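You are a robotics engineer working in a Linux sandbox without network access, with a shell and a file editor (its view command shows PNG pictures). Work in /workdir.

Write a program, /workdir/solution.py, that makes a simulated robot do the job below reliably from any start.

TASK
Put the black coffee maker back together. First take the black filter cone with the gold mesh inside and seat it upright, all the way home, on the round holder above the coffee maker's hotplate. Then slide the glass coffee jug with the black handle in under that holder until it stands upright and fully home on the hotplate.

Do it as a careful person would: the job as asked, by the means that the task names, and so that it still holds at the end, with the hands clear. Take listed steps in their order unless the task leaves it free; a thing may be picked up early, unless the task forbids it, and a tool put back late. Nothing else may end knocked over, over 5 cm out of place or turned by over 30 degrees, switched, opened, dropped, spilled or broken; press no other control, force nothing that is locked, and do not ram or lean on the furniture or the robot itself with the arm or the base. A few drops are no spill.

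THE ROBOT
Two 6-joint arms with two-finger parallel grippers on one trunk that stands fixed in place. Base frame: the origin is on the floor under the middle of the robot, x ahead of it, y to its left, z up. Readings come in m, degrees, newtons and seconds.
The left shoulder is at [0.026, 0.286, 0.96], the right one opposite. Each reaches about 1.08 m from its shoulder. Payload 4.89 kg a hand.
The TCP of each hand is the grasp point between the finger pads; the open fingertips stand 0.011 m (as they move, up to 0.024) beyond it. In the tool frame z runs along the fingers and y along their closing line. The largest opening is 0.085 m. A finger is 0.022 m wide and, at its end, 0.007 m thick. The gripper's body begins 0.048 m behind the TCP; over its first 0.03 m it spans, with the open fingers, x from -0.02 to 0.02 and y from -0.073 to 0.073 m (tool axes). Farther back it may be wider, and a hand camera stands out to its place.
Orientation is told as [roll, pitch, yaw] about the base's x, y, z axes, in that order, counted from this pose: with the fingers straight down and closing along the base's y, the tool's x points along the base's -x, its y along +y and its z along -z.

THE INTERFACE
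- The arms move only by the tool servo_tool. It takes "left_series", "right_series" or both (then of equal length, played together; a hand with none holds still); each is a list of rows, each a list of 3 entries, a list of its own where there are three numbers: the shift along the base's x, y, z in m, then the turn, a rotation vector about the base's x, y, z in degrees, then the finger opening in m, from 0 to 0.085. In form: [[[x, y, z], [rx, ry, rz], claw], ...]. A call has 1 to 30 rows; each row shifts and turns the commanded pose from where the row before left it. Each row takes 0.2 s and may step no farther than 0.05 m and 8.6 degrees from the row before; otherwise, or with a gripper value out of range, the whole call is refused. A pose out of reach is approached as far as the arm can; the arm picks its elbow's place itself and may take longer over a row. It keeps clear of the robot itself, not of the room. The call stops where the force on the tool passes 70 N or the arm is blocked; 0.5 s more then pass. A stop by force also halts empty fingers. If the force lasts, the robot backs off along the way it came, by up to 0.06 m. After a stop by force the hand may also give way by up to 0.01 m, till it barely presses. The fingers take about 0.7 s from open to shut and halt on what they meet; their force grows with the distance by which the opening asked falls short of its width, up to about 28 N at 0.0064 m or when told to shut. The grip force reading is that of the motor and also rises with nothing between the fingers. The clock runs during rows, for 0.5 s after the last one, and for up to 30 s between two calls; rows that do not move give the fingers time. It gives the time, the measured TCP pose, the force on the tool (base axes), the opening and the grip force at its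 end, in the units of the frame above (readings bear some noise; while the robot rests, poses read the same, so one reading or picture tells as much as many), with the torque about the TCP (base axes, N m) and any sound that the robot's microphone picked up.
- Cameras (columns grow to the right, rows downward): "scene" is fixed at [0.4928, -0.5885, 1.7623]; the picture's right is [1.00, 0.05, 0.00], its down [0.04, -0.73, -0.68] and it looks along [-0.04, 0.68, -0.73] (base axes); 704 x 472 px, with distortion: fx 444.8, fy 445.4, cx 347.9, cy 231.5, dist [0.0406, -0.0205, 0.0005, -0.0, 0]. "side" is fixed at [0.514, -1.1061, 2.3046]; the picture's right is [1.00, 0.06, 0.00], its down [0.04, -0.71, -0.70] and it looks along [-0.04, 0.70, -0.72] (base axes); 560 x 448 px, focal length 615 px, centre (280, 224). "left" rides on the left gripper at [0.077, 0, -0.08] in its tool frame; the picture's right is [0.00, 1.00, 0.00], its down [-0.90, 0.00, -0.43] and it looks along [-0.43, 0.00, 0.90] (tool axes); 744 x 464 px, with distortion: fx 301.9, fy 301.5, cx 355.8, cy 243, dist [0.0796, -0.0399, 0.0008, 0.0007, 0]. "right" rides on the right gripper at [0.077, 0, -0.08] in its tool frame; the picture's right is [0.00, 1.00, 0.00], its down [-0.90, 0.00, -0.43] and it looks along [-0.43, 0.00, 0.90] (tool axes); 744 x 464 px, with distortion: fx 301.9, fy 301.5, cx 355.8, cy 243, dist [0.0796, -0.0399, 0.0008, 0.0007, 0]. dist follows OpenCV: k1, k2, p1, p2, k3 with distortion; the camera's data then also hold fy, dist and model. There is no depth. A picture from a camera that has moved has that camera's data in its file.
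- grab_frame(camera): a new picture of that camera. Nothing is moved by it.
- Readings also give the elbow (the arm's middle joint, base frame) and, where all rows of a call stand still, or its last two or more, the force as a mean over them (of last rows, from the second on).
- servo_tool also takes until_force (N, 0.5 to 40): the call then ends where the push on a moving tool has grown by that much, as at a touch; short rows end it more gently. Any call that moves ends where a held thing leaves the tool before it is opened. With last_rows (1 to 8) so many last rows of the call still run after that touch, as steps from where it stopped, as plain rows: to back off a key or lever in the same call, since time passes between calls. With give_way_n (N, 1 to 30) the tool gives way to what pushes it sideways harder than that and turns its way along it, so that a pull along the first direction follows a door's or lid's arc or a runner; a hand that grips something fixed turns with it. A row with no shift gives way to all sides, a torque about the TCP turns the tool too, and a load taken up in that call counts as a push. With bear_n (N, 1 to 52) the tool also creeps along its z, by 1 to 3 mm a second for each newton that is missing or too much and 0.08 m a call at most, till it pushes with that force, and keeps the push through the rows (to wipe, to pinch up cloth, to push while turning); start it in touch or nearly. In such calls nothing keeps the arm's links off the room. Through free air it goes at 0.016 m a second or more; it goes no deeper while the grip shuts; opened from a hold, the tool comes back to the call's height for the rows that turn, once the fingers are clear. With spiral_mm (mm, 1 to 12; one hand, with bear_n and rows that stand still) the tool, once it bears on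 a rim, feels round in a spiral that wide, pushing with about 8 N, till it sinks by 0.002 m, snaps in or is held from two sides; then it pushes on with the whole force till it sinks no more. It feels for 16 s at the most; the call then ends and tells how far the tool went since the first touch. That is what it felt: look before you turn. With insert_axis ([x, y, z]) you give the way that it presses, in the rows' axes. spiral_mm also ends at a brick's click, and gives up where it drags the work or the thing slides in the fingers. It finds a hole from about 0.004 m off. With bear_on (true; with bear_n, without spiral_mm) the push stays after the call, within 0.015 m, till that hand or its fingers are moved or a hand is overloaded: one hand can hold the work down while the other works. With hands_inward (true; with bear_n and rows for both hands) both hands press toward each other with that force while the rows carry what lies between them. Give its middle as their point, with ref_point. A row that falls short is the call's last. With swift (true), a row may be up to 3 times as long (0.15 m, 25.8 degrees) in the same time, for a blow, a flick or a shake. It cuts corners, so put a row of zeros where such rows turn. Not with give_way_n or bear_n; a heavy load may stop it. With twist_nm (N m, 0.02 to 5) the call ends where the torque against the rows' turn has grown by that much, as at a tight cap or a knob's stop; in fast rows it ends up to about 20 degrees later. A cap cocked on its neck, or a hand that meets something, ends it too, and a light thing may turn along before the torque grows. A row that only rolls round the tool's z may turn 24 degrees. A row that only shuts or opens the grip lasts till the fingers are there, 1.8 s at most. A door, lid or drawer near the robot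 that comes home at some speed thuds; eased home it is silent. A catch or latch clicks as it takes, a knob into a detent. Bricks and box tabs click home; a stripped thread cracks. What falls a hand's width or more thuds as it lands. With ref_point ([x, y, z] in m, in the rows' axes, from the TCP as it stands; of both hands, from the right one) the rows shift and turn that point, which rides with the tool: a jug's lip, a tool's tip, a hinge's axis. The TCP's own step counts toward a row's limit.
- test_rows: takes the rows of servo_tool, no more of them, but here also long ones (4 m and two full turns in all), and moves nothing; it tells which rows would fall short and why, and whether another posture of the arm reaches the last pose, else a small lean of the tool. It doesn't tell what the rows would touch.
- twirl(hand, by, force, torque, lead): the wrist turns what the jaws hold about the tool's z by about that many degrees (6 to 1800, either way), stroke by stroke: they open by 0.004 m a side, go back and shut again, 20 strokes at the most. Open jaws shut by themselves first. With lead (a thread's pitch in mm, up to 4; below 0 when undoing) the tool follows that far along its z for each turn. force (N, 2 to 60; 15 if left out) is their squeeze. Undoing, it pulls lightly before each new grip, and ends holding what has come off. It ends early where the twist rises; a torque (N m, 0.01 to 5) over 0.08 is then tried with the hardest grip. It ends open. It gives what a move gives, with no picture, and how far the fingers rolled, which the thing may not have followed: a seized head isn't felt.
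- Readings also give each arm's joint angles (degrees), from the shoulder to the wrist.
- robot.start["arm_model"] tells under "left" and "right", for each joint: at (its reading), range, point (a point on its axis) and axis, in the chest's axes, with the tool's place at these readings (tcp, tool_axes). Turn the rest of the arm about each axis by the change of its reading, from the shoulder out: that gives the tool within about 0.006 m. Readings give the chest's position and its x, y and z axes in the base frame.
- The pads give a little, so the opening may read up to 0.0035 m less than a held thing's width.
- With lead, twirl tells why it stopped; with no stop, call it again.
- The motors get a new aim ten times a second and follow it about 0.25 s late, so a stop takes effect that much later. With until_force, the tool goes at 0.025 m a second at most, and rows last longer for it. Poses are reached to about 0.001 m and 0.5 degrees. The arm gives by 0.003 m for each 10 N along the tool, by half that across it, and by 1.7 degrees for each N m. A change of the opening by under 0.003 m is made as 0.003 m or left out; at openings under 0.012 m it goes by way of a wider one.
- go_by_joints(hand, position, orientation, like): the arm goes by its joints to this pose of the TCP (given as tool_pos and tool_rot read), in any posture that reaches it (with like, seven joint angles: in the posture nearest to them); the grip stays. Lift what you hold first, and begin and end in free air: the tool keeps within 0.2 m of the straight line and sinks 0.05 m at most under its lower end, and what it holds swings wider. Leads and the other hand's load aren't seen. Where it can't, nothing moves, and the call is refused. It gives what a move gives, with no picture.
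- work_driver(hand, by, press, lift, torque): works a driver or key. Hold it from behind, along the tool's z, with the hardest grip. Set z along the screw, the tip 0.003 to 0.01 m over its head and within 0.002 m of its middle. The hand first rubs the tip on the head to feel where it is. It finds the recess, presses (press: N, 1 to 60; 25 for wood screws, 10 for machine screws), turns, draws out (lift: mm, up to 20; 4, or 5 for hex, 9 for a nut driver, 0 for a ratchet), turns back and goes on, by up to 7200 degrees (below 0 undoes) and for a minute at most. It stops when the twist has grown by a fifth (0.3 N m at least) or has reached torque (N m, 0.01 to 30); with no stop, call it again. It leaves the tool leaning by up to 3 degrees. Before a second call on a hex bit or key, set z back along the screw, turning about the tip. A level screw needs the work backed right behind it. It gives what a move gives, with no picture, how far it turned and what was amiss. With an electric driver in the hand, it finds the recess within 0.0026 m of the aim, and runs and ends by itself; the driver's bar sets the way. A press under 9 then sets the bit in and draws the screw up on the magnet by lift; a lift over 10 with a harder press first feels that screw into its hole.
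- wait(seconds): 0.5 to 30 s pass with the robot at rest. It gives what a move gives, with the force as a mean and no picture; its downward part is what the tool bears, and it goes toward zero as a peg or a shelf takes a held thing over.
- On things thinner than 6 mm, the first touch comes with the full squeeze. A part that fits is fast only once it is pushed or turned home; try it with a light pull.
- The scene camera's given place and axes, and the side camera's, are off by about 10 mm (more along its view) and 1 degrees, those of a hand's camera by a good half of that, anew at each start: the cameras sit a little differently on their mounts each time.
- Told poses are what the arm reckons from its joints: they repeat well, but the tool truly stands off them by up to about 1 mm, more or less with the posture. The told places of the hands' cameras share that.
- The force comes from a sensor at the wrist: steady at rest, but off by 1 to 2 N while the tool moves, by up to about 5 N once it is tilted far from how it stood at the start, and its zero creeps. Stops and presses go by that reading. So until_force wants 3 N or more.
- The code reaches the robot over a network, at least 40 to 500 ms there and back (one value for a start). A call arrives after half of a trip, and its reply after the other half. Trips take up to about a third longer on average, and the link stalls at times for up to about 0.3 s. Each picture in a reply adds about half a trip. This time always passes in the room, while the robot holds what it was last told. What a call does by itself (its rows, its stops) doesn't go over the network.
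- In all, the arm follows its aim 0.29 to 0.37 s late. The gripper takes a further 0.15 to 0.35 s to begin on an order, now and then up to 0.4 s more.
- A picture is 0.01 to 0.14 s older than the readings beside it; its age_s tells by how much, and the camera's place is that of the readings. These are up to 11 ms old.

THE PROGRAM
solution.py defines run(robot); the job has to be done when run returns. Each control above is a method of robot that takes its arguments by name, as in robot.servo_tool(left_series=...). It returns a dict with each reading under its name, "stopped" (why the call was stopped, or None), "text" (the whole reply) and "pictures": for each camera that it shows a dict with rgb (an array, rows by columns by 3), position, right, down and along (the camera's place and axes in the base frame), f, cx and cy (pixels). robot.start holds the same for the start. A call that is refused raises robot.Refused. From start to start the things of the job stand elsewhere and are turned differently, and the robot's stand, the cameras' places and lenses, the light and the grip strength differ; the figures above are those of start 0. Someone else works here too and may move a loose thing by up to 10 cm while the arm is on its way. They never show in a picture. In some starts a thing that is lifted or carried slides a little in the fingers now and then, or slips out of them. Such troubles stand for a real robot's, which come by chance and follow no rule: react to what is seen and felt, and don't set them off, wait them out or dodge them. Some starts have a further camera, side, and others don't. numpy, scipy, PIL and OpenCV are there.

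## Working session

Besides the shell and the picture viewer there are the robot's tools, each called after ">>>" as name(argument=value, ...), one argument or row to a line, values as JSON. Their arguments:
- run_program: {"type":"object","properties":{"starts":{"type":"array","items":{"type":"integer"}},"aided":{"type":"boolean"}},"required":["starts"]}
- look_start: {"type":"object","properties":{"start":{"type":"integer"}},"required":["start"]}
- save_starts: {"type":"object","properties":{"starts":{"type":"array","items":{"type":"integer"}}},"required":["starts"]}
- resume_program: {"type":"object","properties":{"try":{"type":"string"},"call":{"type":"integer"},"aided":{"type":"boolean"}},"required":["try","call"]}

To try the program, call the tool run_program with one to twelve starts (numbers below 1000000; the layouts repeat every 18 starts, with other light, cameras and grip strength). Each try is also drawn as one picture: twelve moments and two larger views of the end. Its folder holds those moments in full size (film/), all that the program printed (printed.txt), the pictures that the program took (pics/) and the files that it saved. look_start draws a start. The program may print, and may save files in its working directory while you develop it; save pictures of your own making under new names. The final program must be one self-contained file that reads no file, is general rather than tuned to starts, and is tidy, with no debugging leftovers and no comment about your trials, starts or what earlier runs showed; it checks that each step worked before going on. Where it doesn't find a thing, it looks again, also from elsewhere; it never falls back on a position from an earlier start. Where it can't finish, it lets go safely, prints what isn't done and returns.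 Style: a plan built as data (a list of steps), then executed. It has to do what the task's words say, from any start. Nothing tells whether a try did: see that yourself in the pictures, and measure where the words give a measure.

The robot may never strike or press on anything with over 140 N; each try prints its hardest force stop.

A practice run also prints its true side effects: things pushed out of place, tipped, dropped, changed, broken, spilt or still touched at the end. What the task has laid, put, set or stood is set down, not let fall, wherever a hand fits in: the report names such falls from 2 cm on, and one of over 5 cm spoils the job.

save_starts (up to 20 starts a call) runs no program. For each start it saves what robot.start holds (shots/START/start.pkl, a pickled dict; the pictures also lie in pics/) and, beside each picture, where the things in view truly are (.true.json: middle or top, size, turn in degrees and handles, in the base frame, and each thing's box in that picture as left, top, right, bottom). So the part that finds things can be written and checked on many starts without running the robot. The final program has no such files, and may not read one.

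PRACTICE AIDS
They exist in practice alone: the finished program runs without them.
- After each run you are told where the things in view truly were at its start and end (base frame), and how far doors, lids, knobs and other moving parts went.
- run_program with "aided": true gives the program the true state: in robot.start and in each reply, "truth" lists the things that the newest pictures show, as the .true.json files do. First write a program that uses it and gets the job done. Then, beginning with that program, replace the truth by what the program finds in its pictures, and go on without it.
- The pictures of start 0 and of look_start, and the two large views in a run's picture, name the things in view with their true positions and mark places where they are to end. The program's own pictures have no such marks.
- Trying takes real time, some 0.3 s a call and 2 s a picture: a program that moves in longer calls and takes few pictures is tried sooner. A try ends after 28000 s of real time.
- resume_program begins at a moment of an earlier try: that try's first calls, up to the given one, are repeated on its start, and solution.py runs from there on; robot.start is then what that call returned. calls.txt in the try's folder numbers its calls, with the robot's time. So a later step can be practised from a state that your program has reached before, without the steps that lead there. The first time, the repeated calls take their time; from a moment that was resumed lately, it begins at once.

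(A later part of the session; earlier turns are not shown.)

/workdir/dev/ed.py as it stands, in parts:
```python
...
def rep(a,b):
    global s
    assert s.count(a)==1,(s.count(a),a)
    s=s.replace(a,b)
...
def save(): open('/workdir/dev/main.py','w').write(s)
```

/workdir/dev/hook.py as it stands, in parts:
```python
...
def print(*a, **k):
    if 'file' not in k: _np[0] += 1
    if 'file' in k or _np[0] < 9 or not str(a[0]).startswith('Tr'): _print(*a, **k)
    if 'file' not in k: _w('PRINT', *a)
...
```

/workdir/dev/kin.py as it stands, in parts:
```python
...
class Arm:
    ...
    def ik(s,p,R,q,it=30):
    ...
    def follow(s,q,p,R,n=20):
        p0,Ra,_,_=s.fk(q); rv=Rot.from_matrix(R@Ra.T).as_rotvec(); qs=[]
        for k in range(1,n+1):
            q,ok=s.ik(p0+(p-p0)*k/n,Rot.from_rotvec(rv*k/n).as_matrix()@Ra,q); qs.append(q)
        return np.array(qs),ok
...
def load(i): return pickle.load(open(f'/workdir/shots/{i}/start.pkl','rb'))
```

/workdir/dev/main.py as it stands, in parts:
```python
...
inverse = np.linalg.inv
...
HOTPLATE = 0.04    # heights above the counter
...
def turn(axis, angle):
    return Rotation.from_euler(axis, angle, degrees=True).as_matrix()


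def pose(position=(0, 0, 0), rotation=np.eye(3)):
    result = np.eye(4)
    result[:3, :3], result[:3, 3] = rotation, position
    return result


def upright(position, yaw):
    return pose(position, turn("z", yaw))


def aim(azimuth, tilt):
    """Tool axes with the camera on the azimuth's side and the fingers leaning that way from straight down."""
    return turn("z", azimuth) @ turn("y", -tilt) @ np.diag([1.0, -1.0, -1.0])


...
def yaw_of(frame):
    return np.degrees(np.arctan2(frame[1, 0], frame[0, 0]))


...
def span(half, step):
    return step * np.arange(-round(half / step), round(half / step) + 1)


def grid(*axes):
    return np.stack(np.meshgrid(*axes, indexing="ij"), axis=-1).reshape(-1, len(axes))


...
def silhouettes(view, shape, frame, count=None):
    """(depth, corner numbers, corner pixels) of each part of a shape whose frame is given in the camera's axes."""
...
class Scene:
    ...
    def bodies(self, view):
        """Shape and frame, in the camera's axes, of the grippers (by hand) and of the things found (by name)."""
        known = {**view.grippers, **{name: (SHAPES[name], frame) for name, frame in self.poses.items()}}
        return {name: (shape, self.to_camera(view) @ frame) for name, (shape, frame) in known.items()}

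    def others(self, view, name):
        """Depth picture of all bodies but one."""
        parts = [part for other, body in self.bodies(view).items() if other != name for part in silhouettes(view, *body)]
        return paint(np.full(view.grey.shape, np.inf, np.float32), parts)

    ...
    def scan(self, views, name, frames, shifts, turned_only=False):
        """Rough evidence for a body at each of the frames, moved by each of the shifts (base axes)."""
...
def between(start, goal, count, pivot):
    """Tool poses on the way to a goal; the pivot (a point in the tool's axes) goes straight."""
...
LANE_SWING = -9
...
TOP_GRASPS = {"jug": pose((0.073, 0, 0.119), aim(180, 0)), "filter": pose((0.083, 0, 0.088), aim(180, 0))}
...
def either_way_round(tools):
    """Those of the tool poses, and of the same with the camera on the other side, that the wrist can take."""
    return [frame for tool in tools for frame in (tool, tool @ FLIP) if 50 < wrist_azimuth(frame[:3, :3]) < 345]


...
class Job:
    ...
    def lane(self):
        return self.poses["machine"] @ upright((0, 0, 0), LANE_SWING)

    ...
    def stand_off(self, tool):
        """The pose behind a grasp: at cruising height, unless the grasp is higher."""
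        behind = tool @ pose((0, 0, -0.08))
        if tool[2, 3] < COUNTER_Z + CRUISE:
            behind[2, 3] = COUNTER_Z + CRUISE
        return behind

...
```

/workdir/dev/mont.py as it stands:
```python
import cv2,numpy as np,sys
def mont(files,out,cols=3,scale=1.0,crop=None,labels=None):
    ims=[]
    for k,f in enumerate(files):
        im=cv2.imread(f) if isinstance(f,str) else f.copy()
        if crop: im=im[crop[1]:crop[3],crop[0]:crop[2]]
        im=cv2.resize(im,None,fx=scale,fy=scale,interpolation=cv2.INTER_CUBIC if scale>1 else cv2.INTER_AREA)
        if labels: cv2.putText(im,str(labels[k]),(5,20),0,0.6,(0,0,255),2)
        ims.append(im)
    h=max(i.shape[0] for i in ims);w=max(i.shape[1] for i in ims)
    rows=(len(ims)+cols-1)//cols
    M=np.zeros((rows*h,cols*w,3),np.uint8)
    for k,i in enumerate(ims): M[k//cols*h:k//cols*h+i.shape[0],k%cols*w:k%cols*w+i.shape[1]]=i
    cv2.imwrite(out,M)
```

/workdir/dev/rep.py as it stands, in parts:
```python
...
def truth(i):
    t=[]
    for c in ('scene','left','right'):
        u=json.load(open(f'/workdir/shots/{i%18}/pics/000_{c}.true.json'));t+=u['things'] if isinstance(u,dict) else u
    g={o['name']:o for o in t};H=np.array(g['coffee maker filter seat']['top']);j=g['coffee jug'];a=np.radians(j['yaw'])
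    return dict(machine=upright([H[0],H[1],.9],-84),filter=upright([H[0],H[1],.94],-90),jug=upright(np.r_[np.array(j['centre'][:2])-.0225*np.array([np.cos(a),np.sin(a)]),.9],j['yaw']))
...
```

```bash
cd /workdir; sed -n 330,660p solution.py
```

```text
        misfit, weight = (np.concatenate(part) for part in zip(*(self.measure(view, name, 2.5)[:2] for view in views)))
        return len(misfit), float(weight @ np.exp(-(misfit / 2) ** 2))

    def evidence(self, views, name):
        count, met = self.agreement(views, name)
        return met - CHANCE * count

    def scan(self, views, name, frames, shifts, turned_only=False):
        """Rough evidence for a body at each of the frames, moved by each of the shifts (base axes)."""
        scores = np.zeros((len(frames), len(shifts)))
        for view in views:
            shape = view.grippers[name][0] if name in HANDS else SHAPES[name]
            to_camera, others = self.to_camera(view), self.others(view, name)
            moves = (shifts @ to_camera[:3, :3].T)[:, None]
            for k, frame in enumerate(frames):
                points, normals, gold = outline(view, shape, to_camera @ frame, others, turned_only)
                at = view.pixels(apply(to_camera @ frame, points) + moves)
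                scores[k] += ((view.edge_near(at, normals, gold) - CHANCE) * view.inside(at)).sum(axis=1)
        return scores

    def best_of(self, views, name, frames, shifts, freedom, doubts=0):
        """Sets a thing to the likeliest of the shifted frames, refines that and returns its evidence."""
        scores = self.scan(views, name, frames, shifts) - np.reshape(doubts, (-1, 1))
        k, j = np.unravel_index(scores.argmax(), scores.shape)
        self.poses[name] = pose(shifts[j]) @ frames[k]
        self.fit(views, {name: freedom})
        return self.evidence(views, name)

    def find_mount(self, views, hand):
        """Calibrates a camera on the open fingers that it sees."""
        views = [view for view in views if view.hand == hand]
        shifts = grid(span(0.0195, 0.0015), span(0.0195, 0.0015), span(0.018, 0.003))
        self.mounts[hand] = np.eye(4)
        scores = sum(self.scan([view], hand, [view.grippers[hand][1]], shifts @ view.nominal[:3, :3].T) for view in views)
        self.mounts[hand] = pose(-shifts[scores.argmax()])
        self.fit(views, {hand: MOUNTED})

    def search(self, views, name, starts, to_beat=CLEAR):
        """Looks for a thing within 3 cm of any of the starting poses; a thing that is not found has no pose.

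        It may be spun any way about its axis, but a handle that does not show is taken to point as in the start.
        """
        self.poses.pop(name, None)
        shifts, nudges = (grid(span(half, 0.003), span(half, 0.003), [0]) for half in (0.03, 0.003))
        spins = span(180, 4)
        scores = self.scan(views, name, starts, shifts, turned_only=True)
        places = np.array(starts)[:, None, :3, 3] + shifts
        best = None
        for _ in range(3):
            k, j = np.unravel_index(scores.argmax(), scores.shape)
            if scores[k, j] <= 0:
                break
            scores[np.linalg.norm(places - places[k, j], axis=2) < 0.025] = 0
            frames = [pose(places[k, j], starts[k][:3, :3] @ turn("z", spin)) for spin in spins]
            freedom = STANDING if is_upright(starts[k]) else LOOSE
            evidence = self.best_of(views, name, frames, nudges, freedom, np.minimum(abs(spins), CLEAR) / 2)
            count, met = self.agreement(views, name)
            frame = self.poses.pop(name)
            if evidence > to_beat and met > 0.5 * count:
                to_beat, best = evidence, frame
        if best is not None:
            self.poses[name] = best
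        return best is not None

    def follow(self, views, name, elsewhere):
        """Updates a resting thing, seeking it elsewhere if it has gone; one that is not found has no pose.

        A glimpse of a thing tells whether it is still there, but is too little to refine its pose by.
        """
        kept = self.poses[name]
        if self.agreement(views, name)[0] < 60:
            return
        self.fit(views, {name: SETTLED if is_upright(kept) else LOOSE})
        count, met = self.agreement(views, name)
        if count > 130:
            kept = self.poses[name]
        starts = [kept, *(elsewhere if met < 0.6 * count else [])]
        if not self.search(views, name, starts, max(met - CHANCE * count, 0) + CLEAR) and met > 0.4 * count:
            self.poses[name] = kept

    def track(self, views, name, tool, freedom):
        """Follows a held thing, which can have turned and shifted between the pads."""
        expected = self.poses[name]
        self.fit(views, {name: freedom})
        refined, to_beat = self.poses[name], self.evidence(views, name)
        frames = [tool @ pose(rotation=turn("y", angle)) @ inverse(tool) @ expected for angle in span(24, 2)]
        shifts = grid(span(0.016, 0.002), [0], span(0.016, 0.002)) @ tool[:3, :3].T
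        if self.best_of(views, name, frames, shifts, freedom) < max(to_beat, 0) + CLEAR / 2:
            self.poses[name] = refined if to_beat > 0 else expected


# ---------------------------------------------------------------- moving

def wrist_azimuth(rotation):
    """The side that the camera is on, counted so that turns between two values stay within the wrist's range."""
    return (np.degrees(np.arctan2(rotation[0, 1], -rotation[1, 1])) - 20) % 360 + 20


def between(start, goal, count, pivot):
    """Tool poses on the way to a goal; the pivot (a point in the tool's axes) goes straight."""
    azimuths = [wrist_azimuth(frame[:3, :3]) for frame in (start, goal)]
    first, last = (turn("z", -azimuth) @ frame[:3, :3] for azimuth, frame in zip(azimuths, (start, goal)))
    lean = Rotation.from_matrix(last @ first.T).as_rotvec()
    way = []
    for share in np.linspace(0, 1, count + 1):
        rotation = turn("z", np.interp(share, (0, 1), azimuths)) @ Rotation.from_rotvec(share * lean).as_matrix() @ first
        way.append(pose((1 - share) * apply(start, pivot) + share * apply(goal, pivot) - rotation @ pivot, rotation))
    return way


def strides(way):
    """Shift and turn from each pose to the next, as an array of rows by 2 by 3."""
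    return np.array([(b[:3, 3] - a[:3, 3], Rotation.from_matrix(b[:3, :3] @ a[:3, :3].T).as_rotvec(degrees=True))
                     for a, b in zip(way, way[1:])])


class Arms:
    def __init__(self, robot):
        self.robot, self.readings = robot, robot.start
        self.claws = {hand: OPEN for hand in HANDS}
        self.cameras = {}

    def tool(self, hand="right"):
        rotation = turn("xyz", self.readings[hand + "_tool_rot"]) @ aim(180, 0)
        return pose(self.readings[hand + "_tool_pos"], rotation)

    def opening(self, hand="right"):
        return self.readings[hand + "_opening"]

    def move(self, goals, step=0.035, pivot=np.zeros(3), **guard):
        """Moves the hands to their goals; tells whether they got there without being stopped."""
        def ways(count):
            return {hand: strides(between(self.tool(hand), goal, count, pivot)) for hand, goal in goals.items()}

        longest = np.linalg.norm(np.vstack(list(ways(40).values())), axis=2).max(axis=0)
        count = int(40 * max(longest / (step, 8))) + 1
        series = {hand + "_series": [[*stride.tolist(), self.claws[hand]] for stride in (*way, np.zeros((2, 3)))]
                  for hand, way in ways(count).items()}
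        for first in range(0, count + 1, 30):
            self.readings = self.robot.servo_tool(**{key: rows[first:first + 30] for key, rows in series.items()}, **guard)
            if self.readings["stopped"]:
                return False
        return all(near(self.tool(hand), goal, 0.012, 3) for hand, goal in goals.items())

    def go(self, **goals):
        """A move through free air."""
        if not self.move(goals):
            raise Trouble("an arm did not get where it was sent")

    def grip(self, opening):
        self.claws["right"] = opening
        self.readings = self.robot.servo_tool(right_series=[[[0, 0, 0], [0, 0, 0], opening]] * 3)

    def look(self):
        grippers = {hand: (gripper(self.opening(hand)), self.tool(hand)) for hand in HANDS}
        views = []
        for hand in HANDS:
            picture = self.robot.grab_frame(camera=hand)["pictures"][hand]
            on_tool = self.cameras.setdefault(hand, inverse(self.tool(hand)) @ camera_pose(picture))
            views.append(View(hand, picture, self.tool(hand) @ on_tool, grippers))
        return views


# ---------------------------------------------------------------- the job

# Places are given in the lane's frame: it starts on the counter under the holder and its x axis leads out of
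# the machine's open side, swung toward the robot so that the wrist stays out from under the cooker hood.
LANE_SWING = -9
CRUISE = 0.19         # the hand travels at this height: over the jug, with the wrist under the wall cupboards
HUB = (0.27, 0, CRUISE)
TURNING_PLACES = {"jug": (0.38, 0.02), "filter": (0.27, -0.025)}
WAITING_PLACES = {"jug": (0.42, 0.13), "filter": (0.17, 0)}
ROOMY = (0.3, -0.03)  # over this place the wrist has the most room and reach
RIGHTING_HEADING = 160  # a lying filter's mouth is swung this way, so that the tipping hand misses the jug
OFF_THE_BASE = 0.16   # from this far out a thing clears the machine on its way up or down

FIRST_LOOKOUTS = [    # base frame, short of the counter: (left, right)
    (pose((0.3, 0.2, 1.32), aim(180, -10)), pose((0.33, -0.12, 1.3), aim(195, -5))),
    (pose((0.3, 0.08, 1.3), aim(195, -25)), pose((0.33, -0.25, 1.28), aim(215, -20))),
]
WATCH = pose((0.07, -0.24, 0.27), aim(264, -52))
SURVEY = [            # (left, right)
    (pose((-0.01, -0.22, 0.35), aim(270, -15)), pose((0.29, -0.15, 0.3), aim(260, 0))),
    (pose((0.05, -0.22, 0.26), aim(295, -35)), pose((0.23, -0.04, 0.27), aim(170, 35))),
    (WATCH, pose((0.2, 0, 0.22), aim(180, 57))),
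]
LOOKOUTS = [pose((0.3, -0.12, CRUISE), aim(270, -15)), pose((0.48, 0, CRUISE), aim(180, 55)),
            pose((0.18, 0, CRUISE), aim(180, 55)), pose((0.42, -0.1, CRUISE), aim(240, -20))]
LAST_LOOK = pose((0.25, 0, 0.27), aim(180, 69))

# Tool poses in the frame of the thing that pinch its handle: from behind to put it home, from above to turn it.
GRASPS = {"jug": pose((0.09, 0, 0.11), aim(180, 62)), "filter": pose((0.086, 0, 0.084), aim(180, 57))}
TOP_GRASPS = {"jug": pose((0.073, 0, 0.119), aim(180, 0)), "filter": pose((0.083, 0, 0.088), aim(180, 0))}
FLIP = pose(rotation=turn("z", 180))

# The opening on the way to a part and back, the least and the most when shut on it, how the part can move
# between the pads, and the shift and the turn there that call for a new grip.
Pinch = namedtuple("Pinch", "claw least most freedom play")
HANDLE = Pinch(0.045, 0.007, 0.02, GRIPPED, (0.007, 9))
WALL = Pinch(0.045, 0.0015, 0.011, LOOSE, (0.012, 15))
FOOT = Pinch(OPEN, 0.05, 0.08, LOOSE, (0.012, 15))
MIDDLE = 0.05         # a held thing is turned about the point so far up its axis
TOPPLING = 40         # a thing that leans more is taken as lying
MOST_TILT = 76        # beyond this the forearm comes near the counter

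# How a thing that slips out may come to rest: the filter on its side or its handle, the jug tipped off the base.
Fall = namedtuple("Fall", "foot outs sides headings tilts")
FALLS = {"filter": Fall(0.033, 0.27 + span(0.12, 0.06), 0.03 + span(0.12, 0.06), range(0, 360, 8), (49, 73)),
         "jug": Fall(0.05, (0.12, 0.18, 0.24), (-0.03, 0.03), span(48, 8), (8, 16, 24, 32, 40))}

# Where the foot of a carried thing passes, as (distance out, height); the last leg is a touch-down.
FILTER_WAY = [(OFF_THE_BASE, 0.056), (OFF_THE_BASE, 0.228), (0.09, 0.228), (0.055, 0.221), (0, 0.212)]
JUG_WAY = [(0.17, 0.025), (OFF_THE_BASE, 0.052), (0.11, 0.052), (0.055, 0.051), (0, 0.05)]
HOME_TOLERANCE = 0.003
CARRY_FORCE = 6
TOUCH_FORCE = 4


def either_way_round(tools):
    """Those of the tool poses, and of the same with the camera on the other side, that the wrist can take."""
    return [frame for tool in tools for frame in (tool, tool @ FLIP) if 50 < wrist_azimuth(frame[:3, :3]) < 345]


def lowest_side(lying):
    """The direction in which a lying filter meets the counter, counted about its axis from the handle."""
    return np.degrees(np.arctan2(-lying[2, 1], -lying[2, 0]))


def wall_grasps(lying):
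    """Tool poses that pinch the rim of a lying filter from above, at either side where the handle leaves room."""
    return [lying @ upright((0, 0, 0), lowest_side(lying) + side * 100)
            @ pose((0.0655, 0, 0.103), turn("y", FLARE) @ aim(-side * 90, 60))
            for side in (1, -1) if not 68 < -side * lowest_side(lying) % 360 < 180]


def foot_grasp(lying):
    """The tool pose that takes a lying filter across its foot, leaning away from its mouth."""
    return lying @ upright((0, 0, 0), lowest_side(lying)) @ pose((-0.004, 0, 0.004), aim(0, 98))


class Job:
    def __init__(self, robot):
        self.arms, self.scene = Arms(robot), Scene()
        self.poses = self.scene.poses
        self.calibrated = False
        self.held, self.pinch, self.in_hand, self.as_taken = None, HANDLE, None, None

    # where things are

    def lane(self):
        return self.poses["machine"] @ upright((0, 0, 0), LANE_SWING)

    def in_lane(self, name):
        return inverse(self.lane()) @ self.poses[name]

    def distance_out(self, name):
        return np.linalg.norm(self.in_lane(name)[:2, 3])

    def standing_poses(self, name):
        """Poses, a search's reach apart, in which a loose thing can stand."""
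        cells = [grid(span(0.06, 0.06), span(0.06, 0.06), [HOTPLATE]), grid(0.36 + span(0.3, 0.06), span(0.24, 0.06), [0])]
        if name == "filter":
            cells.append(grid((-0.03, 0.03), (-0.03, 0.03), [HOLDER]))
        return [self.lane() @ pose(cell) for cell in np.vstack(cells)]

    def fallen_poses(self, name):
        """The same for a thing that has tipped over."""
        fall = FALLS[name]
        return [self.lane() @ upright((x, y, fall.foot * np.sin(np.radians(tilt))), heading)
                @ pose((-MIDDLE * np.sin(np.radians(tilt)), 0, 0), turn("y", tilt))
                for x, y, heading, tilt in grid(fall.outs, fall.sides, fall.headings, fall.tilts)]

    def locate(self, views):
        for name in ("filter", "jug"):
            update = self.scene.follow if name in self.poses else self.scene.search
            update(views, name, self.standing_poses(name))

    def observe(self):
        views, machine = self.arms.look(), self.poses["machine"]
        if self.held:
            self.poses[self.held] = self.arms.tool() @ self.in_hand
            self.scene.track(views, self.held, self.arms.tool(), self.pinch.freedom)
            self.in_hand = inverse(self.arms.tool()) @ self.poses[self.held]
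        around = [machine @ pose(shift) for shift in grid(span(0.12, 0.06), span(0.12, 0.06), [0])]
        self.scene.follow(views, "machine", around)
        self.poses.setdefault("machine", machine)
        if not self.held:
            self.locate(views)
        return views

    # handling

    def travel(self, goal):
        """Takes the empty right hand to a goal at cruising height or above; it turns only where there is room."""
        self.back_off()
        tool, hub = self.arms.tool(), apply(self.lane(), HUB)
        if not near(pose(rotation=tool[:3, :3]), pose(rotation=goal[:3, :3]), 1, 25):
            self.arms.go(right=pose(hub, tool[:3, :3]))
            self.arms.go(right=pose(hub, goal[:3, :3]))
        self.arms.go(right=goal)

    def stand_off(self, tool):
        """The pose behind a grasp: at cruising height, unless the grasp is higher."""
        behind = tool @ pose((0, 0, -0.08))
        if tool[2, 3] < COUNTER_Z + CRUISE:
            behind[2, 3] = COUNTER_Z + CRUISE
        return behind

    def back_off(self):
        """Draws the hand back along its fingers if it is down among the things or close to the machine."""
        tool = self.arms.tool()
        x, y, height = apply(inverse(self.lane()), tool[:3, 3])
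        if height < CRUISE - 0.005 or np.hypot(x, y) < 0.14:
            drawn, behind = tool @ pose((0, 0, -0.045)), self.stand_off(tool)
            if drawn[2, 3] < behind[2, 3]:
                self.arms.move({"right": drawn})
            self.arms.move({"right": behind})

    def awkwardness(self, tool):
        """How far the wrist, and to a lesser degree the camera, would be from where there is most room."""
        wrist, camera = apply(inverse(self.lane()) @ tool, [(0, 0, -0.24), (0.08, 0, -0.08)])[:, :2] - ROOMY
        return np.linalg.norm(wrist) + 0.1 * np.linalg.norm(camera)

    def handiest(self, tools):
        return min(either_way_round(tools), key=self.awkwardness)

    def take(self, name, tool, pinch=HANDLE):
        """Closes on a thing at a tool pose, looking at each stage of the approach whether it is still there."""
        grasp = inverse(self.poses[name]) @ tool
        self.travel(self.stand_off(tool))
        self.pinch = pinch
```

```bash
cd /workdir; sed -n 660,960p solution.py
```

```text
        self.pinch = pinch
        self.arms.grip(pinch.claw)
        for gap in (0.045, 0, None):
            self.observe()
            if name not in self.poses or not near(tool, self.poses[name] @ grasp, 0.012 if gap else 0.006, 6):
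                raise Trouble(f"the {name} is no longer where it was seen")
            if gap is not None:
                tool = self.poses[name] @ grasp
                if not self.arms.move({"right": tool @ pose((0, 0, -gap))}, 0.01, until_force=TOUCH_FORCE):
                    raise Trouble(f"the hand met something on its way to the {name}")
        self.arms.grip(0)
        if not pinch.least < self.arms.opening() < pinch.most:
            raise Trouble(f"the fingers did not close on the {name} as they should")
        self.held = name
        self.in_hand = self.as_taken = inverse(self.arms.tool()) @ self.poses[name]

    def still_holds(self):
        return self.held and self.arms.opening() > self.pinch.least

    def within_reach(self, goal):
        """A pose for the held thing, left leaning by as much as the hand would otherwise be tilted too far."""
        excess = 180 - tilt_of(goal @ inverse(self.in_hand)) - MOST_TILT
        return goal @ pose(rotation=turn("y", -max(excess, 0)))

    def bring(self, goal, step=0.01, force=CARRY_FORCE):
        """One guarded move of the held thing to a pose in the lane's frame; tells whether it met nothing."""
        tool = self.lane() @ self.within_reach(goal) @ inverse(self.in_hand)
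        free = self.arms.move({"right": tool}, step, apply(self.in_hand, MIDDLE * UP), until_force=force)
        self.poses[self.held] = self.arms.tool() @ self.in_hand
        if not self.still_holds():
            raise Trouble(f"the {self.held} slipped out of the fingers")
        return free

    def carry(self, goal, tolerance=0.004):
        """Brings the held thing to a pose, making up for what it is seen to have slid in the fingers.

        One that has slid far is to be gripped anew, unless it is so high up that the holder is the nearest rest.
        """
        start = self.in_lane(self.held)
        for _ in range(4):
            free = self.bring(goal)
            self.observe()
            if goal[2, 3] < HOLDER and not near(inverse(self.as_taken), inverse(self.in_hand), *self.pinch.play):
                raise Trouble(f"the {self.held} has slid in the fingers")
            if near(self.in_lane(self.held), self.within_reach(goal), tolerance, max(2, 500 * tolerance)):
                return
            if not free:
                self.bring(start)
                self.observe()
        raise Trouble(f"the {self.held} could not be carried on")

    def lift(self, height):
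        here = self.in_lane(self.held)
        self.carry(upright((*here[:2, 3], height), yaw_of(here)))

    def set_down(self, place):
        """Lowers the held thing on to a place until that bears it, lets go and looks from a little way off."""
        x, y, height = place
        yaw = yaw_of(self.in_lane(self.held))
        self.carry(upright((x, y, height + 0.006), yaw), 0.0015)
        if self.bring(upright((x, y, height - 0.006), yaw), 0.002, TOUCH_FORCE):
            raise Trouble(f"the {self.held} was not felt to touch down")
        self.release()

    def level_below(self, name):
        """The height of what a thing would come to stand on."""
        x, y, height = apply(inverse(self.poses["machine"]), self.poses[name][:3, 3])
        if np.hypot(x, y) < 0.06 and height > HOLDER - 0.02:
            return HOLDER
        return HOTPLATE if max(x, abs(y)) < 0.08 else 0

    def release(self):
        """Lets go, draws back and looks; a thing that was not let go about upright has to be found anew."""
        if self.held:
            here = self.in_lane(self.held)
            self.poses[self.held] = self.lane() @ upright((*here[:2, 3], self.level_below(self.held)), yaw_of(here))
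            if tilt_of(here) > TOPPLING:
                del self.poses[self.held]
        self.held = None
        self.arms.grip(self.pinch.claw)
        self.back_off()
        self.observe()

    def unload(self):
        """Lowers what is still held until it is borne, clear of the machine's edges."""
        if not self.still_holds():
            return
        here, out = self.in_lane(self.held), self.distance_out(self.held)
        if tilt_of(here) > TOPPLING:
            self.bring(pose(-here[2, 3] * UP) @ here, 0.004, TOUCH_FORCE)
            return
        place, yaw = here[:2, 3], yaw_of(here)
        if 0.03 < out < OFF_THE_BASE - 0.015:
            height = max(here[2, 3], HOTPLATE + 0.012)
            self.bring(upright((*place, height), yaw))
            place = (0, 0) if out < 0.09 and height < HOLDER / 2 else (OFF_THE_BASE, 0)
            self.bring(upright((*place, height), yaw))
        self.bring(upright((*place, self.level_below(self.held) - 0.015), yaw), 0.004, TOUCH_FORCE)

    # the steps and their checks

    def find_machine(self):
        starts = [pose(cell) for cell in grid(0.62 + span(0.18, 0.06), 0.15 + span(0.3, 0.06), [COUNTER_Z])]
        views = []
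        self.poses.clear()
        for lookout in (None, *FIRST_LOOKOUTS):
            if lookout:
                self.arms.go(left=lookout[0], right=lookout[1])
            views += self.arms.look()
            for hand in HANDS:
                self.scene.find_mount(views, hand)
            if self.scene.search(views, "machine", starts):
                break
        else:
            raise Trouble("the coffee maker is not in sight")
        self.locate(views)
        for left, right in SURVEY:
            self.arms.go(left=self.lane() @ left, right=self.lane() @ right)
            views += self.arms.look()
        for hand in HANDS:
            self.scene.find_mount(views, hand)
        for _ in range(2):
            self.scene.fit(views, {**dict.fromkeys(HANDS, MOUNTED), **dict.fromkeys(self.poses, STANDING)})
        count, met = self.scene.agreement(views, "machine")
        if met < 0.5 * count:
            raise Trouble("the pictures of the coffee maker do not agree")
        self.calibrated = True
        for name in ("filter", "jug"):
            self.scene.search(views[-4:], name, self.standing_poses(name))

    def machine_found(self):
        return self.calibrated

    def find_things(self):
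        views = []
        for lookout in LOOKOUTS:
            self.travel(self.lane() @ lookout)
            views += self.observe()
            for name in ("filter", "jug"):
                if name not in self.poses:
                    self.scene.search(views, name, self.standing_poses(name))
                if name not in self.poses:
                    self.scene.search(views[-2:], name, self.fallen_poses(name))
            if self.things_found():
                return

    def things_found(self):
        return "filter" in self.poses and "jug" in self.poses

    def stand_jug_up(self):
        """Draws a jug that has tipped off the machine's base away from it and stands it on the counter."""
        self.take("jug", self.poses["jug"] @ TOP_GRASPS["jug"])
        self.carry(pose((0.07, 0, 0.015)) @ self.in_lane("jug"), 0.008)
        self.lift(0.02)
        self.set_down((*self.in_lane("jug")[:2, 3], 0))

    def jug_stands(self):
        return is_upright(self.poses["jug"])

    def park(self, name):
        """Takes a thing from above, turns its handle outward where there is room and stands it at its waiting place."""
        self.take(name, either_way_round([self.poses[name] @ TOP_GRASPS[name]])[0])
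        self.lift(0.02)
        yaw = yaw_of(self.in_lane(name))
        for places, heading in ((TURNING_PLACES, yaw), (TURNING_PLACES, 0), (WAITING_PLACES, 0)):
            self.carry(upright((*places[name], 0.02), heading), 0.008)
        self.set_down((*WAITING_PLACES[name], 0))

    def is_parked(self, name, distance):
        """Whether a thing is on the machine, or near its waiting place with the handle outward."""
        here = self.in_lane(name)
        waiting = abs(yaw_of(here)) < 22 and np.linalg.norm(here[:2, 3] - WAITING_PLACES[name]) < distance
        return waiting or here[2, 3] > HOTPLATE / 2

    def park_jug(self):
        self.park("jug")

    def jug_parked(self):
        return self.is_parked("jug", np.inf if self.filter_seated() else 0.025)

    def way_to_turning_place(self):
        return np.r_[TURNING_PLACES["filter"] - apply(self.in_lane("filter"), MIDDLE * UP)[:2], 0]

    def draw_filter_out(self):
        """Takes the fallen filter by its foot and slides it to the turning place."""
        self.take("filter", self.handiest([foot_grasp(self.poses["filter"])]), FOOT)
        for shift in (0.005 * UP, self.way_to_turning_place(), -0.005 * UP):
            self.bring(pose(shift) @ self.in_lane("filter"))
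        self.release()

    def filter_has_room(self):
        if self.filter_stands() or np.linalg.norm(self.way_to_turning_place()) < 0.025:
            return True
        by_wall, by_foot = (self.awkwardness(self.handiest(tools))
                            for tools in (wall_grasps(self.poses["filter"]), [foot_grasp(self.poses["filter"])]))
        return by_wall < max(0.145, by_foot)

    def stand_filter_up(self):
        """Takes the fallen filter by its wall, swings its mouth toward the machine and tips it upright."""
        place = (*TURNING_PLACES["filter"], MIDDLE + 0.022)
        self.take("filter", self.handiest(wall_grasps(self.poses["filter"])), WALL)
        self.observe()
        self.as_taken = self.in_hand
        self.carry(pose(0.025 * UP) @ self.in_lane("filter"), 0.008)
        lying = self.in_lane("filter")
        mouth = np.degrees(np.arctan2(lying[1, 2], lying[0, 2]))
        for heading, tip in ((mouth, 0), (RIGHTING_HEADING, 0), (RIGHTING_HEADING, tilt_of(lying))):
            rotation = turn("z", heading) @ turn("y", -tip) @ turn("z", -mouth) @ lying[:3, :3]
            self.carry(pose(place, rotation) @ pose(-MIDDLE * UP), 0.008)
        self.set_down((*place[:2], 0))

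    def filter_stands(self):
        return is_upright(self.poses["filter"])

    def park_filter(self):
        self.park("filter")

    def filter_parked(self):
        return self.is_parked("filter", 0.08)

    def seat_filter(self):
        self.take("filter", self.poses["filter"] @ GRASPS["filter"])
        if self.in_lane("filter")[2, 3] > HOLDER - 0.02:
            self.lift(HOLDER + 0.008)
        else:
            self.lift(FILTER_WAY[0][1])
            for out, height in FILTER_WAY:
                self.carry(pose((out, 0, height)))
        self.set_down((0, 0, HOLDER))

    def stands_home(self, name, height):
        return np.linalg.norm(self.in_lane(name)[:3, 3] - height * UP) < HOME_TOLERANCE

    def filter_seated(self):
        return self.stands_home("filter", HOLDER)

    def slide_jug_in(self):
        self.take("jug", self.poses["jug"] @ GRASPS["jug"])
        way = [(out, height) for out, height in JUG_WAY if out < self.distance_out("jug")]
        self.lift(way[0][1])
        for out, height in way:
            self.carry(pose((out, 0, height)))
        self.set_down((0, 0, HOTPLATE))

    def jug_home(self):
        return self.stands_home("jug", HOTPLATE)

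    def withdraw(self):
        self.travel(self.lane() @ LAST_LOOK)
        self.observe()

    def hands_clear(self):
        return near(self.arms.tool(), self.lane() @ LAST_LOOK, 0.01, 5)


Step = namedtuple("Step", "aim act is_done attempts")

PLAN = [
    Step("find the coffee maker and calibrate the cameras", Job.find_machine, Job.machine_found, 3),
    Step("find the filter and the jug", Job.find_things, Job.things_found, 8),
    Step("stand the jug up if it has tipped", Job.stand_jug_up, Job.jug_stands, 8),
    Step("stand it out of the way, handle outward", Job.park_jug, Job.jug_parked, 12),
    Step("draw the filter into the open if it has fallen", Job.draw_filter_out, Job.filter_has_room, 6),
    Step("stand it up if it has fallen", Job.stand_filter_up, Job.filter_stands, 12),
    Step("turn its handle outward if it stands on the counter", Job.park_filter, Job.filter_parked, 12),
    Step("seat the filter on its holder", Job.seat_filter, Job.filter_seated, 12),
    Step("slide the jug home on the hotplate", Job.slide_jug_in, Job.jug_home, 12),
    Step("draw the hand clear", Job.withdraw, Job.hands_clear, 4),
]


def attempt(robot, job, action):
    try:
        action(job)
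        return True
    except (Trouble, robot.Refused) as trouble:
        print(f"Trouble: {trouble}")
        return False


def run(robot):
    """Works at the first step of the plan that the latest pictures do not show as done, until there is none."""
    job, tried = Job(robot), Counter()
    while True:
        step = next((step for step in PLAN if not step.is_done(job)), None)
        if step is None:
            print("Done: the filter is seated on its holder and the jug stands home on the hotplate.")
            return
        if tried[step] == step.attempts:
            print("Not done:", "; ".join(rest.aim for rest in PLAN[PLAN.index(step):]))
            return
        tried[step] += 1
        if not attempt(robot, job, step.act) and job.calibrated:
            attempt(robot, job, Job.unload)
            attempt(robot, job, Job.release)
```

```bash
cd /workdir/dev; cat kin.py; echo ------; cat t9.py; echo ------; cat ed.py; echo -----; cat mk.sh; ls
```

```text
import numpy as np,pickle
from scipy.spatial.transform import Rotation as Rot
R0=np.diag([-1.,1,-1])
def rpy2R(r): return Rot.from_euler('xyz',r,degrees=True).as_matrix()@R0
def R2rpy(R): return Rot.from_matrix(R@R0.T).as_euler('xyz',degrees=True)
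class Arm:
    def __init__(s,start,hand):
        m=start['arm_model'][hand]; s.idx=[0,1,3,4,5,6]
        c=np.array(start['chest position'])
        s.at=np.array(m['at'])[s.idx]; s.rng=np.array(m['range'])[s.idx]
        s.pt=np.array(m['point'])[s.idx]+c; s.ax=np.array(m['axis'])[s.idx]; s.ax/=np.linalg.norm(s.ax,axis=1)[:,None]
        s.tcp=np.array(m['tcp'])+c; s.R=np.array(m['tool_axes']).T
    def fk(s,q):
        R=np.eye(3);t=np.zeros(3);P=[];A=[]
        for i in range(6):
            P.append(R@s.pt[i]+t);A.append(R@s.ax[i])
            Ri=Rot.from_rotvec(s.ax[i]*np.radians(q[i]-s.at[i])).as_matrix()
            t=t+R@(s.pt[i]-Ri@s.pt[i]);R=R@Ri
        return R@s.tcp+t,R@s.R,np.array(P),np.array(A)
    def ik(s,p,R,q,it=30):
        q=np.array(q,float)
        for _ in range(it):
            pp,RR,P,A=s.fk(q)
            e=np.r_[p-pp,Rot.from_matrix(R@RR.T).as_rotvec()]
            if np.linalg.norm(e)<1e-4: return q,True
            J=np.vstack([np.cross(A,pp-P).T,A.T])
            d=J.T@np.linalg.solve(J@J.T+1e-5*np.eye(6),e)
            d*=min(1,0.3/np.abs(d).max())
            q+=np.degrees(d)
        return q,False
    def follow(s,q,p,R,n=20):
        p0,Ra,_,_=s.fk(q); rv=Rot.from_matrix(R@Ra.T).as_rotvec(); qs=[]
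        for k in range(1,n+1):
            q,ok=s.ik(p0+(p-p0)*k/n,Rot.from_rotvec(rv*k/n).as_matrix()@Ra,q); qs.append(q)
        return np.array(qs),ok
def tool(az,tilt,flip=False):
    """fingers lean by tilt toward azimuth az; camera on that (upper) side, or lower side if flip"""
    a,t=np.radians([az,tilt]); h=np.array([np.cos(a),np.sin(a),0]);up=np.array([0,0,1.])
    z=h*np.sin(t)-up*np.cos(t); x=h*np.cos(t)+up*np.sin(t)
    if flip:x=-x
    return np.c_[x,np.cross(z,x),z]
def load(i): return pickle.load(open(f'/workdir/shots/{i}/start.pkl','rb'))
------
from rep import *
from kin import Arm
import itertools
print(sorted({tuple(np.round(truth(i)['machine'][:2,3],3)) for i in range(18)}))
st=pickle.load(open('/workdir/shots/0/start.pkl','rb'));A=Arm(st,'right')
class R: start=st
j=Job(R)
def lying(mid,heading,handle):
    return upright((*mid,0),heading)@pose((-0.048,0,0.032),turn('y',73)@turn('z',handle))
for H in ((.648,.22),):
  j.poses['machine']=upright((*H,.9),-84);lane=j.lane()
  T0=lane@pose((.27,0,.19),aim(180,57));q0=A.follow([9,27,99,151,27,118],T0[:3,3],T0[:3,:3])[0][-1]
  for mid in ((.16,-.04),(.16,.03),(.16,.1),(.23,-.04),(.23,.05),(.23,.12),(.3,.08),(.27,-.025)):
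    o=''
    for heading in range(0,360,30):
        j.poses['filter']=L=lane@lying(mid,heading,60)
        w=j.filter_has_room();T=j.handiest(wall_grasps(L) if w else [foot_grasp(L)]);S=j.stand_off(T);q=q0
        for G in between(T0,S,12,np.zeros(3))[1:]: q,ok=A.ik(G[:3,3],G[:3,:3],q)
        c=apply(inverse(lane)@T,[(0,0,-.24),(.09,0,-.08),(-.058,0,-.1)])
        o+=' %s%3d/%2d'%('W' if w else 'f',q[2] if ok else -1,100*np.linalg.norm(c[:,:2],axis=1).min())
    print(H[0],'%.2f %5.2f'%mid,o)
print(180-tilt_of(foot_grasp(L)), (inverse(lane)@foot_grasp(lane@lying((.2,0),0,60))).round(3))
------
s=open('/workdir/dev/main.py').read()
def rep(a,b):
    global s
    assert s.count(a)==1,(s.count(a),a)
    s=s.replace(a,b)
def between(a,b,new):
    global s
    assert s.count(a)==1,(s.count(a),a)
    i=s.index(a);j=s.index(b,i);s=s[:i]+new+s[j:]
def save(): open('/workdir/dev/main.py','w').write(s)
-----
cd /workdir && cat dev/main.py dev/hook.py > solution.py && python -c "import solution" && rm -f log.txt && python -m pyflakes dev/main.py 2>/dev/null; true
G.pkl
a.txt
b.txt
ba.py
base.py
cal.pkl
cam.py
d_left.npy
d_right.npy
dbg.py
dr.sh
drop.py
drop2.py
e1.py
e2.py
e3.py
e4.py
e5.py
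e6.py
e7.py
ed.py
ev.sh
fl.sh
geo.py
hook.py
kin.py
lg.sh
m1.png
m2.png
m3.png
main.py
main_v1.py
main_v2.py
main_v3.py
main_v4.py
mk.sh
mont.py
rep.py
srch.py
t1.py
t10.py
t11.py
t12.py
t2.py
t3.py
t4.py
t5.py
t6.py
t7.py
t8.py
t9.py
vis.py
```

```bash
cd /workdir; ls; ls tries 2>/dev/null | tail -12; awk 'length > 120 {print FILENAME": "FNR": "length}' solution.py
```

```text
dev
pics
runs
shots
solution.py
start0
solution.py: 294: 121
solution.py: 363: 122
solution.py: 435: 121
solution.py: 469: 123
solution.py: 590: 123
```

```bash
cd /workdir/dev; cat rep.py; cat > t13.py <<'E'
from rep import *
from kin import Arm
class R: start=None
for i in range(18):
    t=truth(i); M=t['machine']
    L=M@upright((0,0,0),LANE_SWING)
    J=inverse(L)@t['jug'];F=inverse(L)@t['filter']
    print(i,M[:2,3].round(3),round(yaw_of(M)),'jug',J[:3,3].round(2),round(yaw_of(J)),'filter',F[:3,3].round(2),round(yaw_of(F)))
E
python t13.py
```

```text
import pickle,glob,cv2,numpy as np,json
import main as M
from main import *
from mont import mont
np.set_printoptions(precision=4,suppress=True,linewidth=150)
def f6(T): u=untwist(T);return '[%.1f %.1f %.1f | %.1f %.1f %.1f]'%(*(u[:3]*1e3),*np.degrees(u[3:]))
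def truth(i):
    t=[]
    for c in ('scene','left','right'):
        u=json.load(open(f'/workdir/shots/{i%18}/pics/000_{c}.true.json'));t+=u['things'] if isinstance(u,dict) else u
    g={o['name']:o for o in t};H=np.array(g['coffee maker filter seat']['top']);j=g['coffee jug'];a=np.radians(j['yaw'])
    return dict(machine=upright([H[0],H[1],.9],-84),filter=upright([H[0],H[1],.94],-90),jug=upright(np.r_[np.array(j['centre'][:2])-.0225*np.array([np.cos(a),np.sin(a)]),.9],j['yaw']))
class Run:
    def __init__(s,name):
        s.d='/workdir/runs/'+name;s.L=pickle.load(open(s.d+'/looks.pkl','rb'))
        s.files=[[f for f in sorted(glob.glob(f'{s.d}/pics/*_{h}.png')) if '/000_' not in f] for h in HANDS]
    def views(s,k):
        l=s.L[k];r=l['readings'];g={h:(gripper(r[h+'_opening']),pose(r[h+'_tool_pos'],turn('xyz',r[h+'_tool_rot'])@aim(180,0))) for h in HANDS};vs=[]
        for j,h in enumerate(HANDS):
            rgb=cv2.imread(s.files[j][k])[:,:,::-1];v=View(h,dict(l['meta'][j],rgb=rgb),l['nominal'][j],g)
            m=l['meta'][j];K=np.array([[m['f'],0,m['cx']],[0,m['fy'],m['cy']],[0,0,1]]);K2=K.copy();K2[[0,1],[0,1]]*=1.04
            v.rgb=cv2.undistort(rgb,K,np.array(m['dist'],float),None,K2);vs.append(v)
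        return vs
    def scene(s,k,which='after'):
        sc=Scene();sc.poses.update(s.L[k].get(which,s.L[k]['before']));sc.mounts=dict(s.L[k]['mounts']);return sc
def show(sc,v,z=1.3,crop=None,gamma=.7):
    im=(255*(v.rgb[:,:,::-1]/255.)**gamma).astype(np.uint8);o=np.zeros(2)
    if crop: im=im[crop[1]:crop[3],crop[0]:crop[2]];o=np.array(crop[:2])
    im=cv2.resize(im,None,fx=z,fy=z,interpolation=cv2.INTER_CUBIC)
    for n in [v.hand]+list(sc.poses):
        sh,fr=sc.bodies(v)[n];p,nr,g=outline(v,sh,fr,sc.others(v,n))
        if not len(p):continue
        at=v.pixels(apply(fr,p));m,w=v.match(at,nr,g,2.5)
        for u,ww,gg in zip((at-o+.5)*z-.5,w*np.exp(-(m/2)**2),g):
            cv2.circle(im,(int(round(u[0])),int(round(u[1]))),1,((255,255,0) if gg else (0,255,0)) if ww>.4 else (0,0,255),-1)
    return im
0 [0.548 0.17 ] -84 jug [0.4  0.05 0.  ] -163 filter [0.   0.   0.04] 3
1 [0.598 0.17 ] -84 jug [0.23 0.02 0.  ] -178 filter [0.   0.   0.04] 3
2 [0.548 0.22 ] -84 jug [0.33 0.1  0.  ] -168 filter [0.   0.   0.04] 3
3 [0.598 0.17 ] -84 jug [0.36 0.05 0.  ] -173 filter [0.   0.   0.04] 3
4 [0.648 0.12 ] -84 jug [0.2  0.01 0.  ] 18 filter [-0.    0.    0.04] 3
5 [0.598 0.12 ] -84 jug [ 0.35 -0.01  0.  ] -153 filter [0.   0.   0.04] 3
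6 [0.548 0.22 ] -84 jug [0.26 0.02 0.  ] 177 filter [0.   0.   0.04] 3
7 [0.598 0.17 ] -84 jug [0.36 0.1  0.  ] 19 filter [0.   0.   0.04] 3
8 [0.598 0.17 ] -84 jug [ 0.39 -0.01  0.  ] 174 filter [0.   0.   0.04] 3
9 [0.598 0.17 ] -84 jug [0.2  0.04 0.  ] -26 filter [0.   0.   0.04] 3
10 [0.648 0.22 ] -84 jug [ 0.24 -0.01  0.  ] -73 filter [-0.    0.    0.04] 3
11 [0.598 0.12 ] -84 jug [ 0.24 -0.03  0.  ] -96 filter [0.   0.   0.04] 3
12 [0.648 0.17 ] -84 jug [ 0.23 -0.05  0.  ] -66 filter [0.   0.   0.04] 3
13 [0.598 0.22 ] -84 jug [ 0.35 -0.01  0.  ] 21 filter [0.   0.   0.04] 3
14 [0.548 0.22 ] -84 jug [ 0.32 -0.02  0.  ] 172 filter [0.   0.   0.04] 3
15 [0.598 0.17 ] -84 jug [0.38 0.08 0.  ] -76 filter [0.   0.   0.04] 3
16 [0.648 0.17 ] -84 jug [ 0.26 -0.07  0.  ] 142 filter [0.   0.   0.04] 3
17 [0.598 0.17 ] -84 jug [ 0.32 -0.06  0.  ] -29 filter [0.   0.   0.04] 3
```

```bash
cd /workdir/dev; cat > t14.py <<'E'
from rep import *
from kin import Arm
for i in range(18):
    st=pickle.load(open(f'/workdir/shots/{i}/start.pkl','rb'));A=Arm(st,'right')
    class R: start=st
    j=Job(R); t=truth(i); j.poses['machine']=t['machine'];lane=j.lane()
    T0=lane@pose((.27,0,.19),aim(180,57));q0=A.follow([9,27,99,151,27,118],T0[:3,3],T0[:3,:3])[0][-1]
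    o=''
    for d in range(0,360,45):
        J=pose(0.1*np.array([np.cos(np.radians(d)),np.sin(np.radians(d)),0]))@t['jug']
        T=either_way_round([J@TOP_GRASPS['jug']])[0];S=j.stand_off(T);q=q0
        for G in between(T0,S,12,np.zeros(3))[1:]: q,ok=A.ik(G[:3,3],G[:3,:3],q)
        o+=' %4d'%(q[2] if ok else -1)
    print(i,t['jug'][:2,3].round(2),T[:2,3].round(2),o)
E
python t14.py
```

```text
0 [ 0.57 -0.24] [ 0.63 -0.24]    74   73   81   93  102  103   96   84
1 [ 0.6  -0.06] [ 0.68 -0.06]    42   35   47   65   79   83   76   60
2 [ 0.64 -0.12] [ 0.69 -0.11]    46   42   54   70   83   86   78   62
3 [ 0.63 -0.19] [ 0.7  -0.19]    55   53   64   79   90   91   82   68
4 [ 0.65 -0.08] [ 0.74 -0.22]    48   47   60   76   87   87   77   61
5 [ 0.57 -0.22] [ 0.61 -0.23]    76   75   83   94  103  105   97   86
6 [ 0.55 -0.04] [ 0.63 -0.03]    49   41   51   67   81   86   80   65
7 [ 0.68 -0.2 ] [ 0.77 -0.34]    49   52   66   81   89   87   75   60
8 [ 0.57 -0.22] [ 0.65 -0.22]    67   66   75   88   98   99   91   78
9 [ 0.63 -0.04] [ 0.66 -0.17]    61   58   68   82   93   95   87   73
10 [ 0.63 -0.02] [ 0.63 -0.11]    60   56   64   78   90   94   87   74
11 [ 0.56 -0.12] [ 0.55 -0.17]    81   78   84   95  104  107  101   91
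12 [ 0.59 -0.06] [ 0.59 -0.15]    73   70   76   89   99  102   96   84
13 [ 0.57 -0.13] [ 0.67 -0.27]    69   69   78   91   99  100   91   78
14 [ 0.51 -0.1 ] [ 0.6 -0.1]    66   61   68   82   93   97   91   78
15 [ 0.66 -0.22] [ 0.66 -0.3 ]    73   74   83   95  103  102   93   81
16 [ 0.56 -0.08] [ 0.68 -0.1 ]    47   42   53   70   83   86   78   63
17 [ 0.53 -0.15] [ 0.56 -0.28]    88   87   94  104  112  112  106   96
```

```bash
cd /workdir/dev; cat > e8.py <<'E'
from ed import *
rep('''        parts = [part for other, body in self.bodies(view).items() if other != name for part in silhouettes(view, *body)]
''','''        bodies = [body for other, body in self.bodies(view).items() if other != name]
        parts = [part for body in bodies for part in silhouettes(view, *body)]
''')
rep('''        scores = sum(self.scan([view], hand, [view.grippers[hand][1]], shifts @ view.nominal[:3, :3].T) for view in views)
''','''        scores = sum(self.scan([view], hand, [view.grippers[hand][1]], shifts @ view.nominal[:3, :3].T)
                     for view in views)
''')
rep('''        rotation = turn("z", np.interp(share, (0, 1), azimuths)) @ Rotation.from_rotvec(share * lean).as_matrix() @ first
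''','''        azimuth = np.interp(share, (0, 1), azimuths)
        rotation = turn("z", azimuth) @ Rotation.from_rotvec(share * lean).as_matrix() @ first
''')
rep('''            self.readings = self.robot.servo_tool(**{key: rows[first:first + 30] for key, rows in series.items()}, **guard)
''','''            batch = {key: rows[first:first + 30] for key, rows in series.items()}
            self.readings = self.robot.servo_tool(**batch, **guard)
''')
rep('''        cells = [grid(span(0.06, 0.06), span(0.06, 0.06), [HOTPLATE]), grid(0.36 + span(0.3, 0.06), span(0.24, 0.06), [0])]
''','''        cells = [grid(span(0.06, 0.06), span(0.06, 0.06), [HOTPLATE]),
                 grid(0.36 + span(0.3, 0.06), span(0.24, 0.06), [0])]
''')
rep('''CRUISE = 0.19         # the''','''CRUISE = 0.19           # the''')
rep('''ROOMY = (0.3, -0.03)  # over''','''ROOMY = (0.3, -0.03)    # over''')
rep('''OFF_THE_BASE = 0.16   # from''','''OFF_THE_BASE = 0.16     # from''')
rep('''FIRST_LOOKOUTS = [    # base''','''FIRST_LOOKOUTS = [      # base''')
rep('''SURVEY = [            # (left''','''SURVEY = [              # (left''')
rep('''MIDDLE = 0.05         # a''','''MIDDLE = 0.05           # a''')
rep('''TOPPLING = 40         # a''','''TOPPLING = 40           # a''')
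rep('''MOST_TILT = 76        # b''','''MOST_TILT = 76          # b''')
rep('''RIGHTING_HEADING = 160  # a''','''RIGHTING_HEADING = 160  # a''')
save()
E
python e8.py; awk 'length > 120 {print FILENAME": "FNR": "length}' main.py
python - <<'E'
import ast,re,collections
src=open('/workdir/dev/main.py').read();t=ast.parse(src)
words=collections.Counter(re.findall(r'[A-Za-z_]\w*',src))
for n in ast.walk(t):
    if isinstance(n,(ast.FunctionDef,ast.ClassDef)) and words[n.name]<2: print('unused def',n.name)
    if isinstance(n,ast.Name) and isinstance(n.ctx,ast.Store) and words[n.id]<2: print('unused name',n.id,n.lineno)
    if isinstance(n,ast.Attribute) and isinstance(n.ctx,ast.Store) and words[n.attr]<2: print('unused attr',n.attr)
for f in ast.walk(t):
    if isinstance(f,ast.FunctionDef):
        loads={n.id for n in ast.walk(f) if isinstance(n,ast.Name) and isinstance(n.ctx,ast.Load)}
        for n in ast.walk(f):
            if isinstance(n,ast.Name) and isinstance(n.ctx,ast.Store) and n.id not in loads and n.id!='_': print('unused local',f.name,n.id)
        for a in f.args.args:
            if a.arg not in loads and a.arg!='self': print('unused arg',f.name,a.arg)
E
cd /workdir; cp dev/main.py solution.py; python -c "import solution" && echo ok; grep -n "open(\|pickle\|truth\|import" solution.py
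```

```text
unused def run
ok
7:from collections import Counter, namedtuple
9:import cv2
10:import numpy as np
11:from scipy.spatial.transform import Rotation
```

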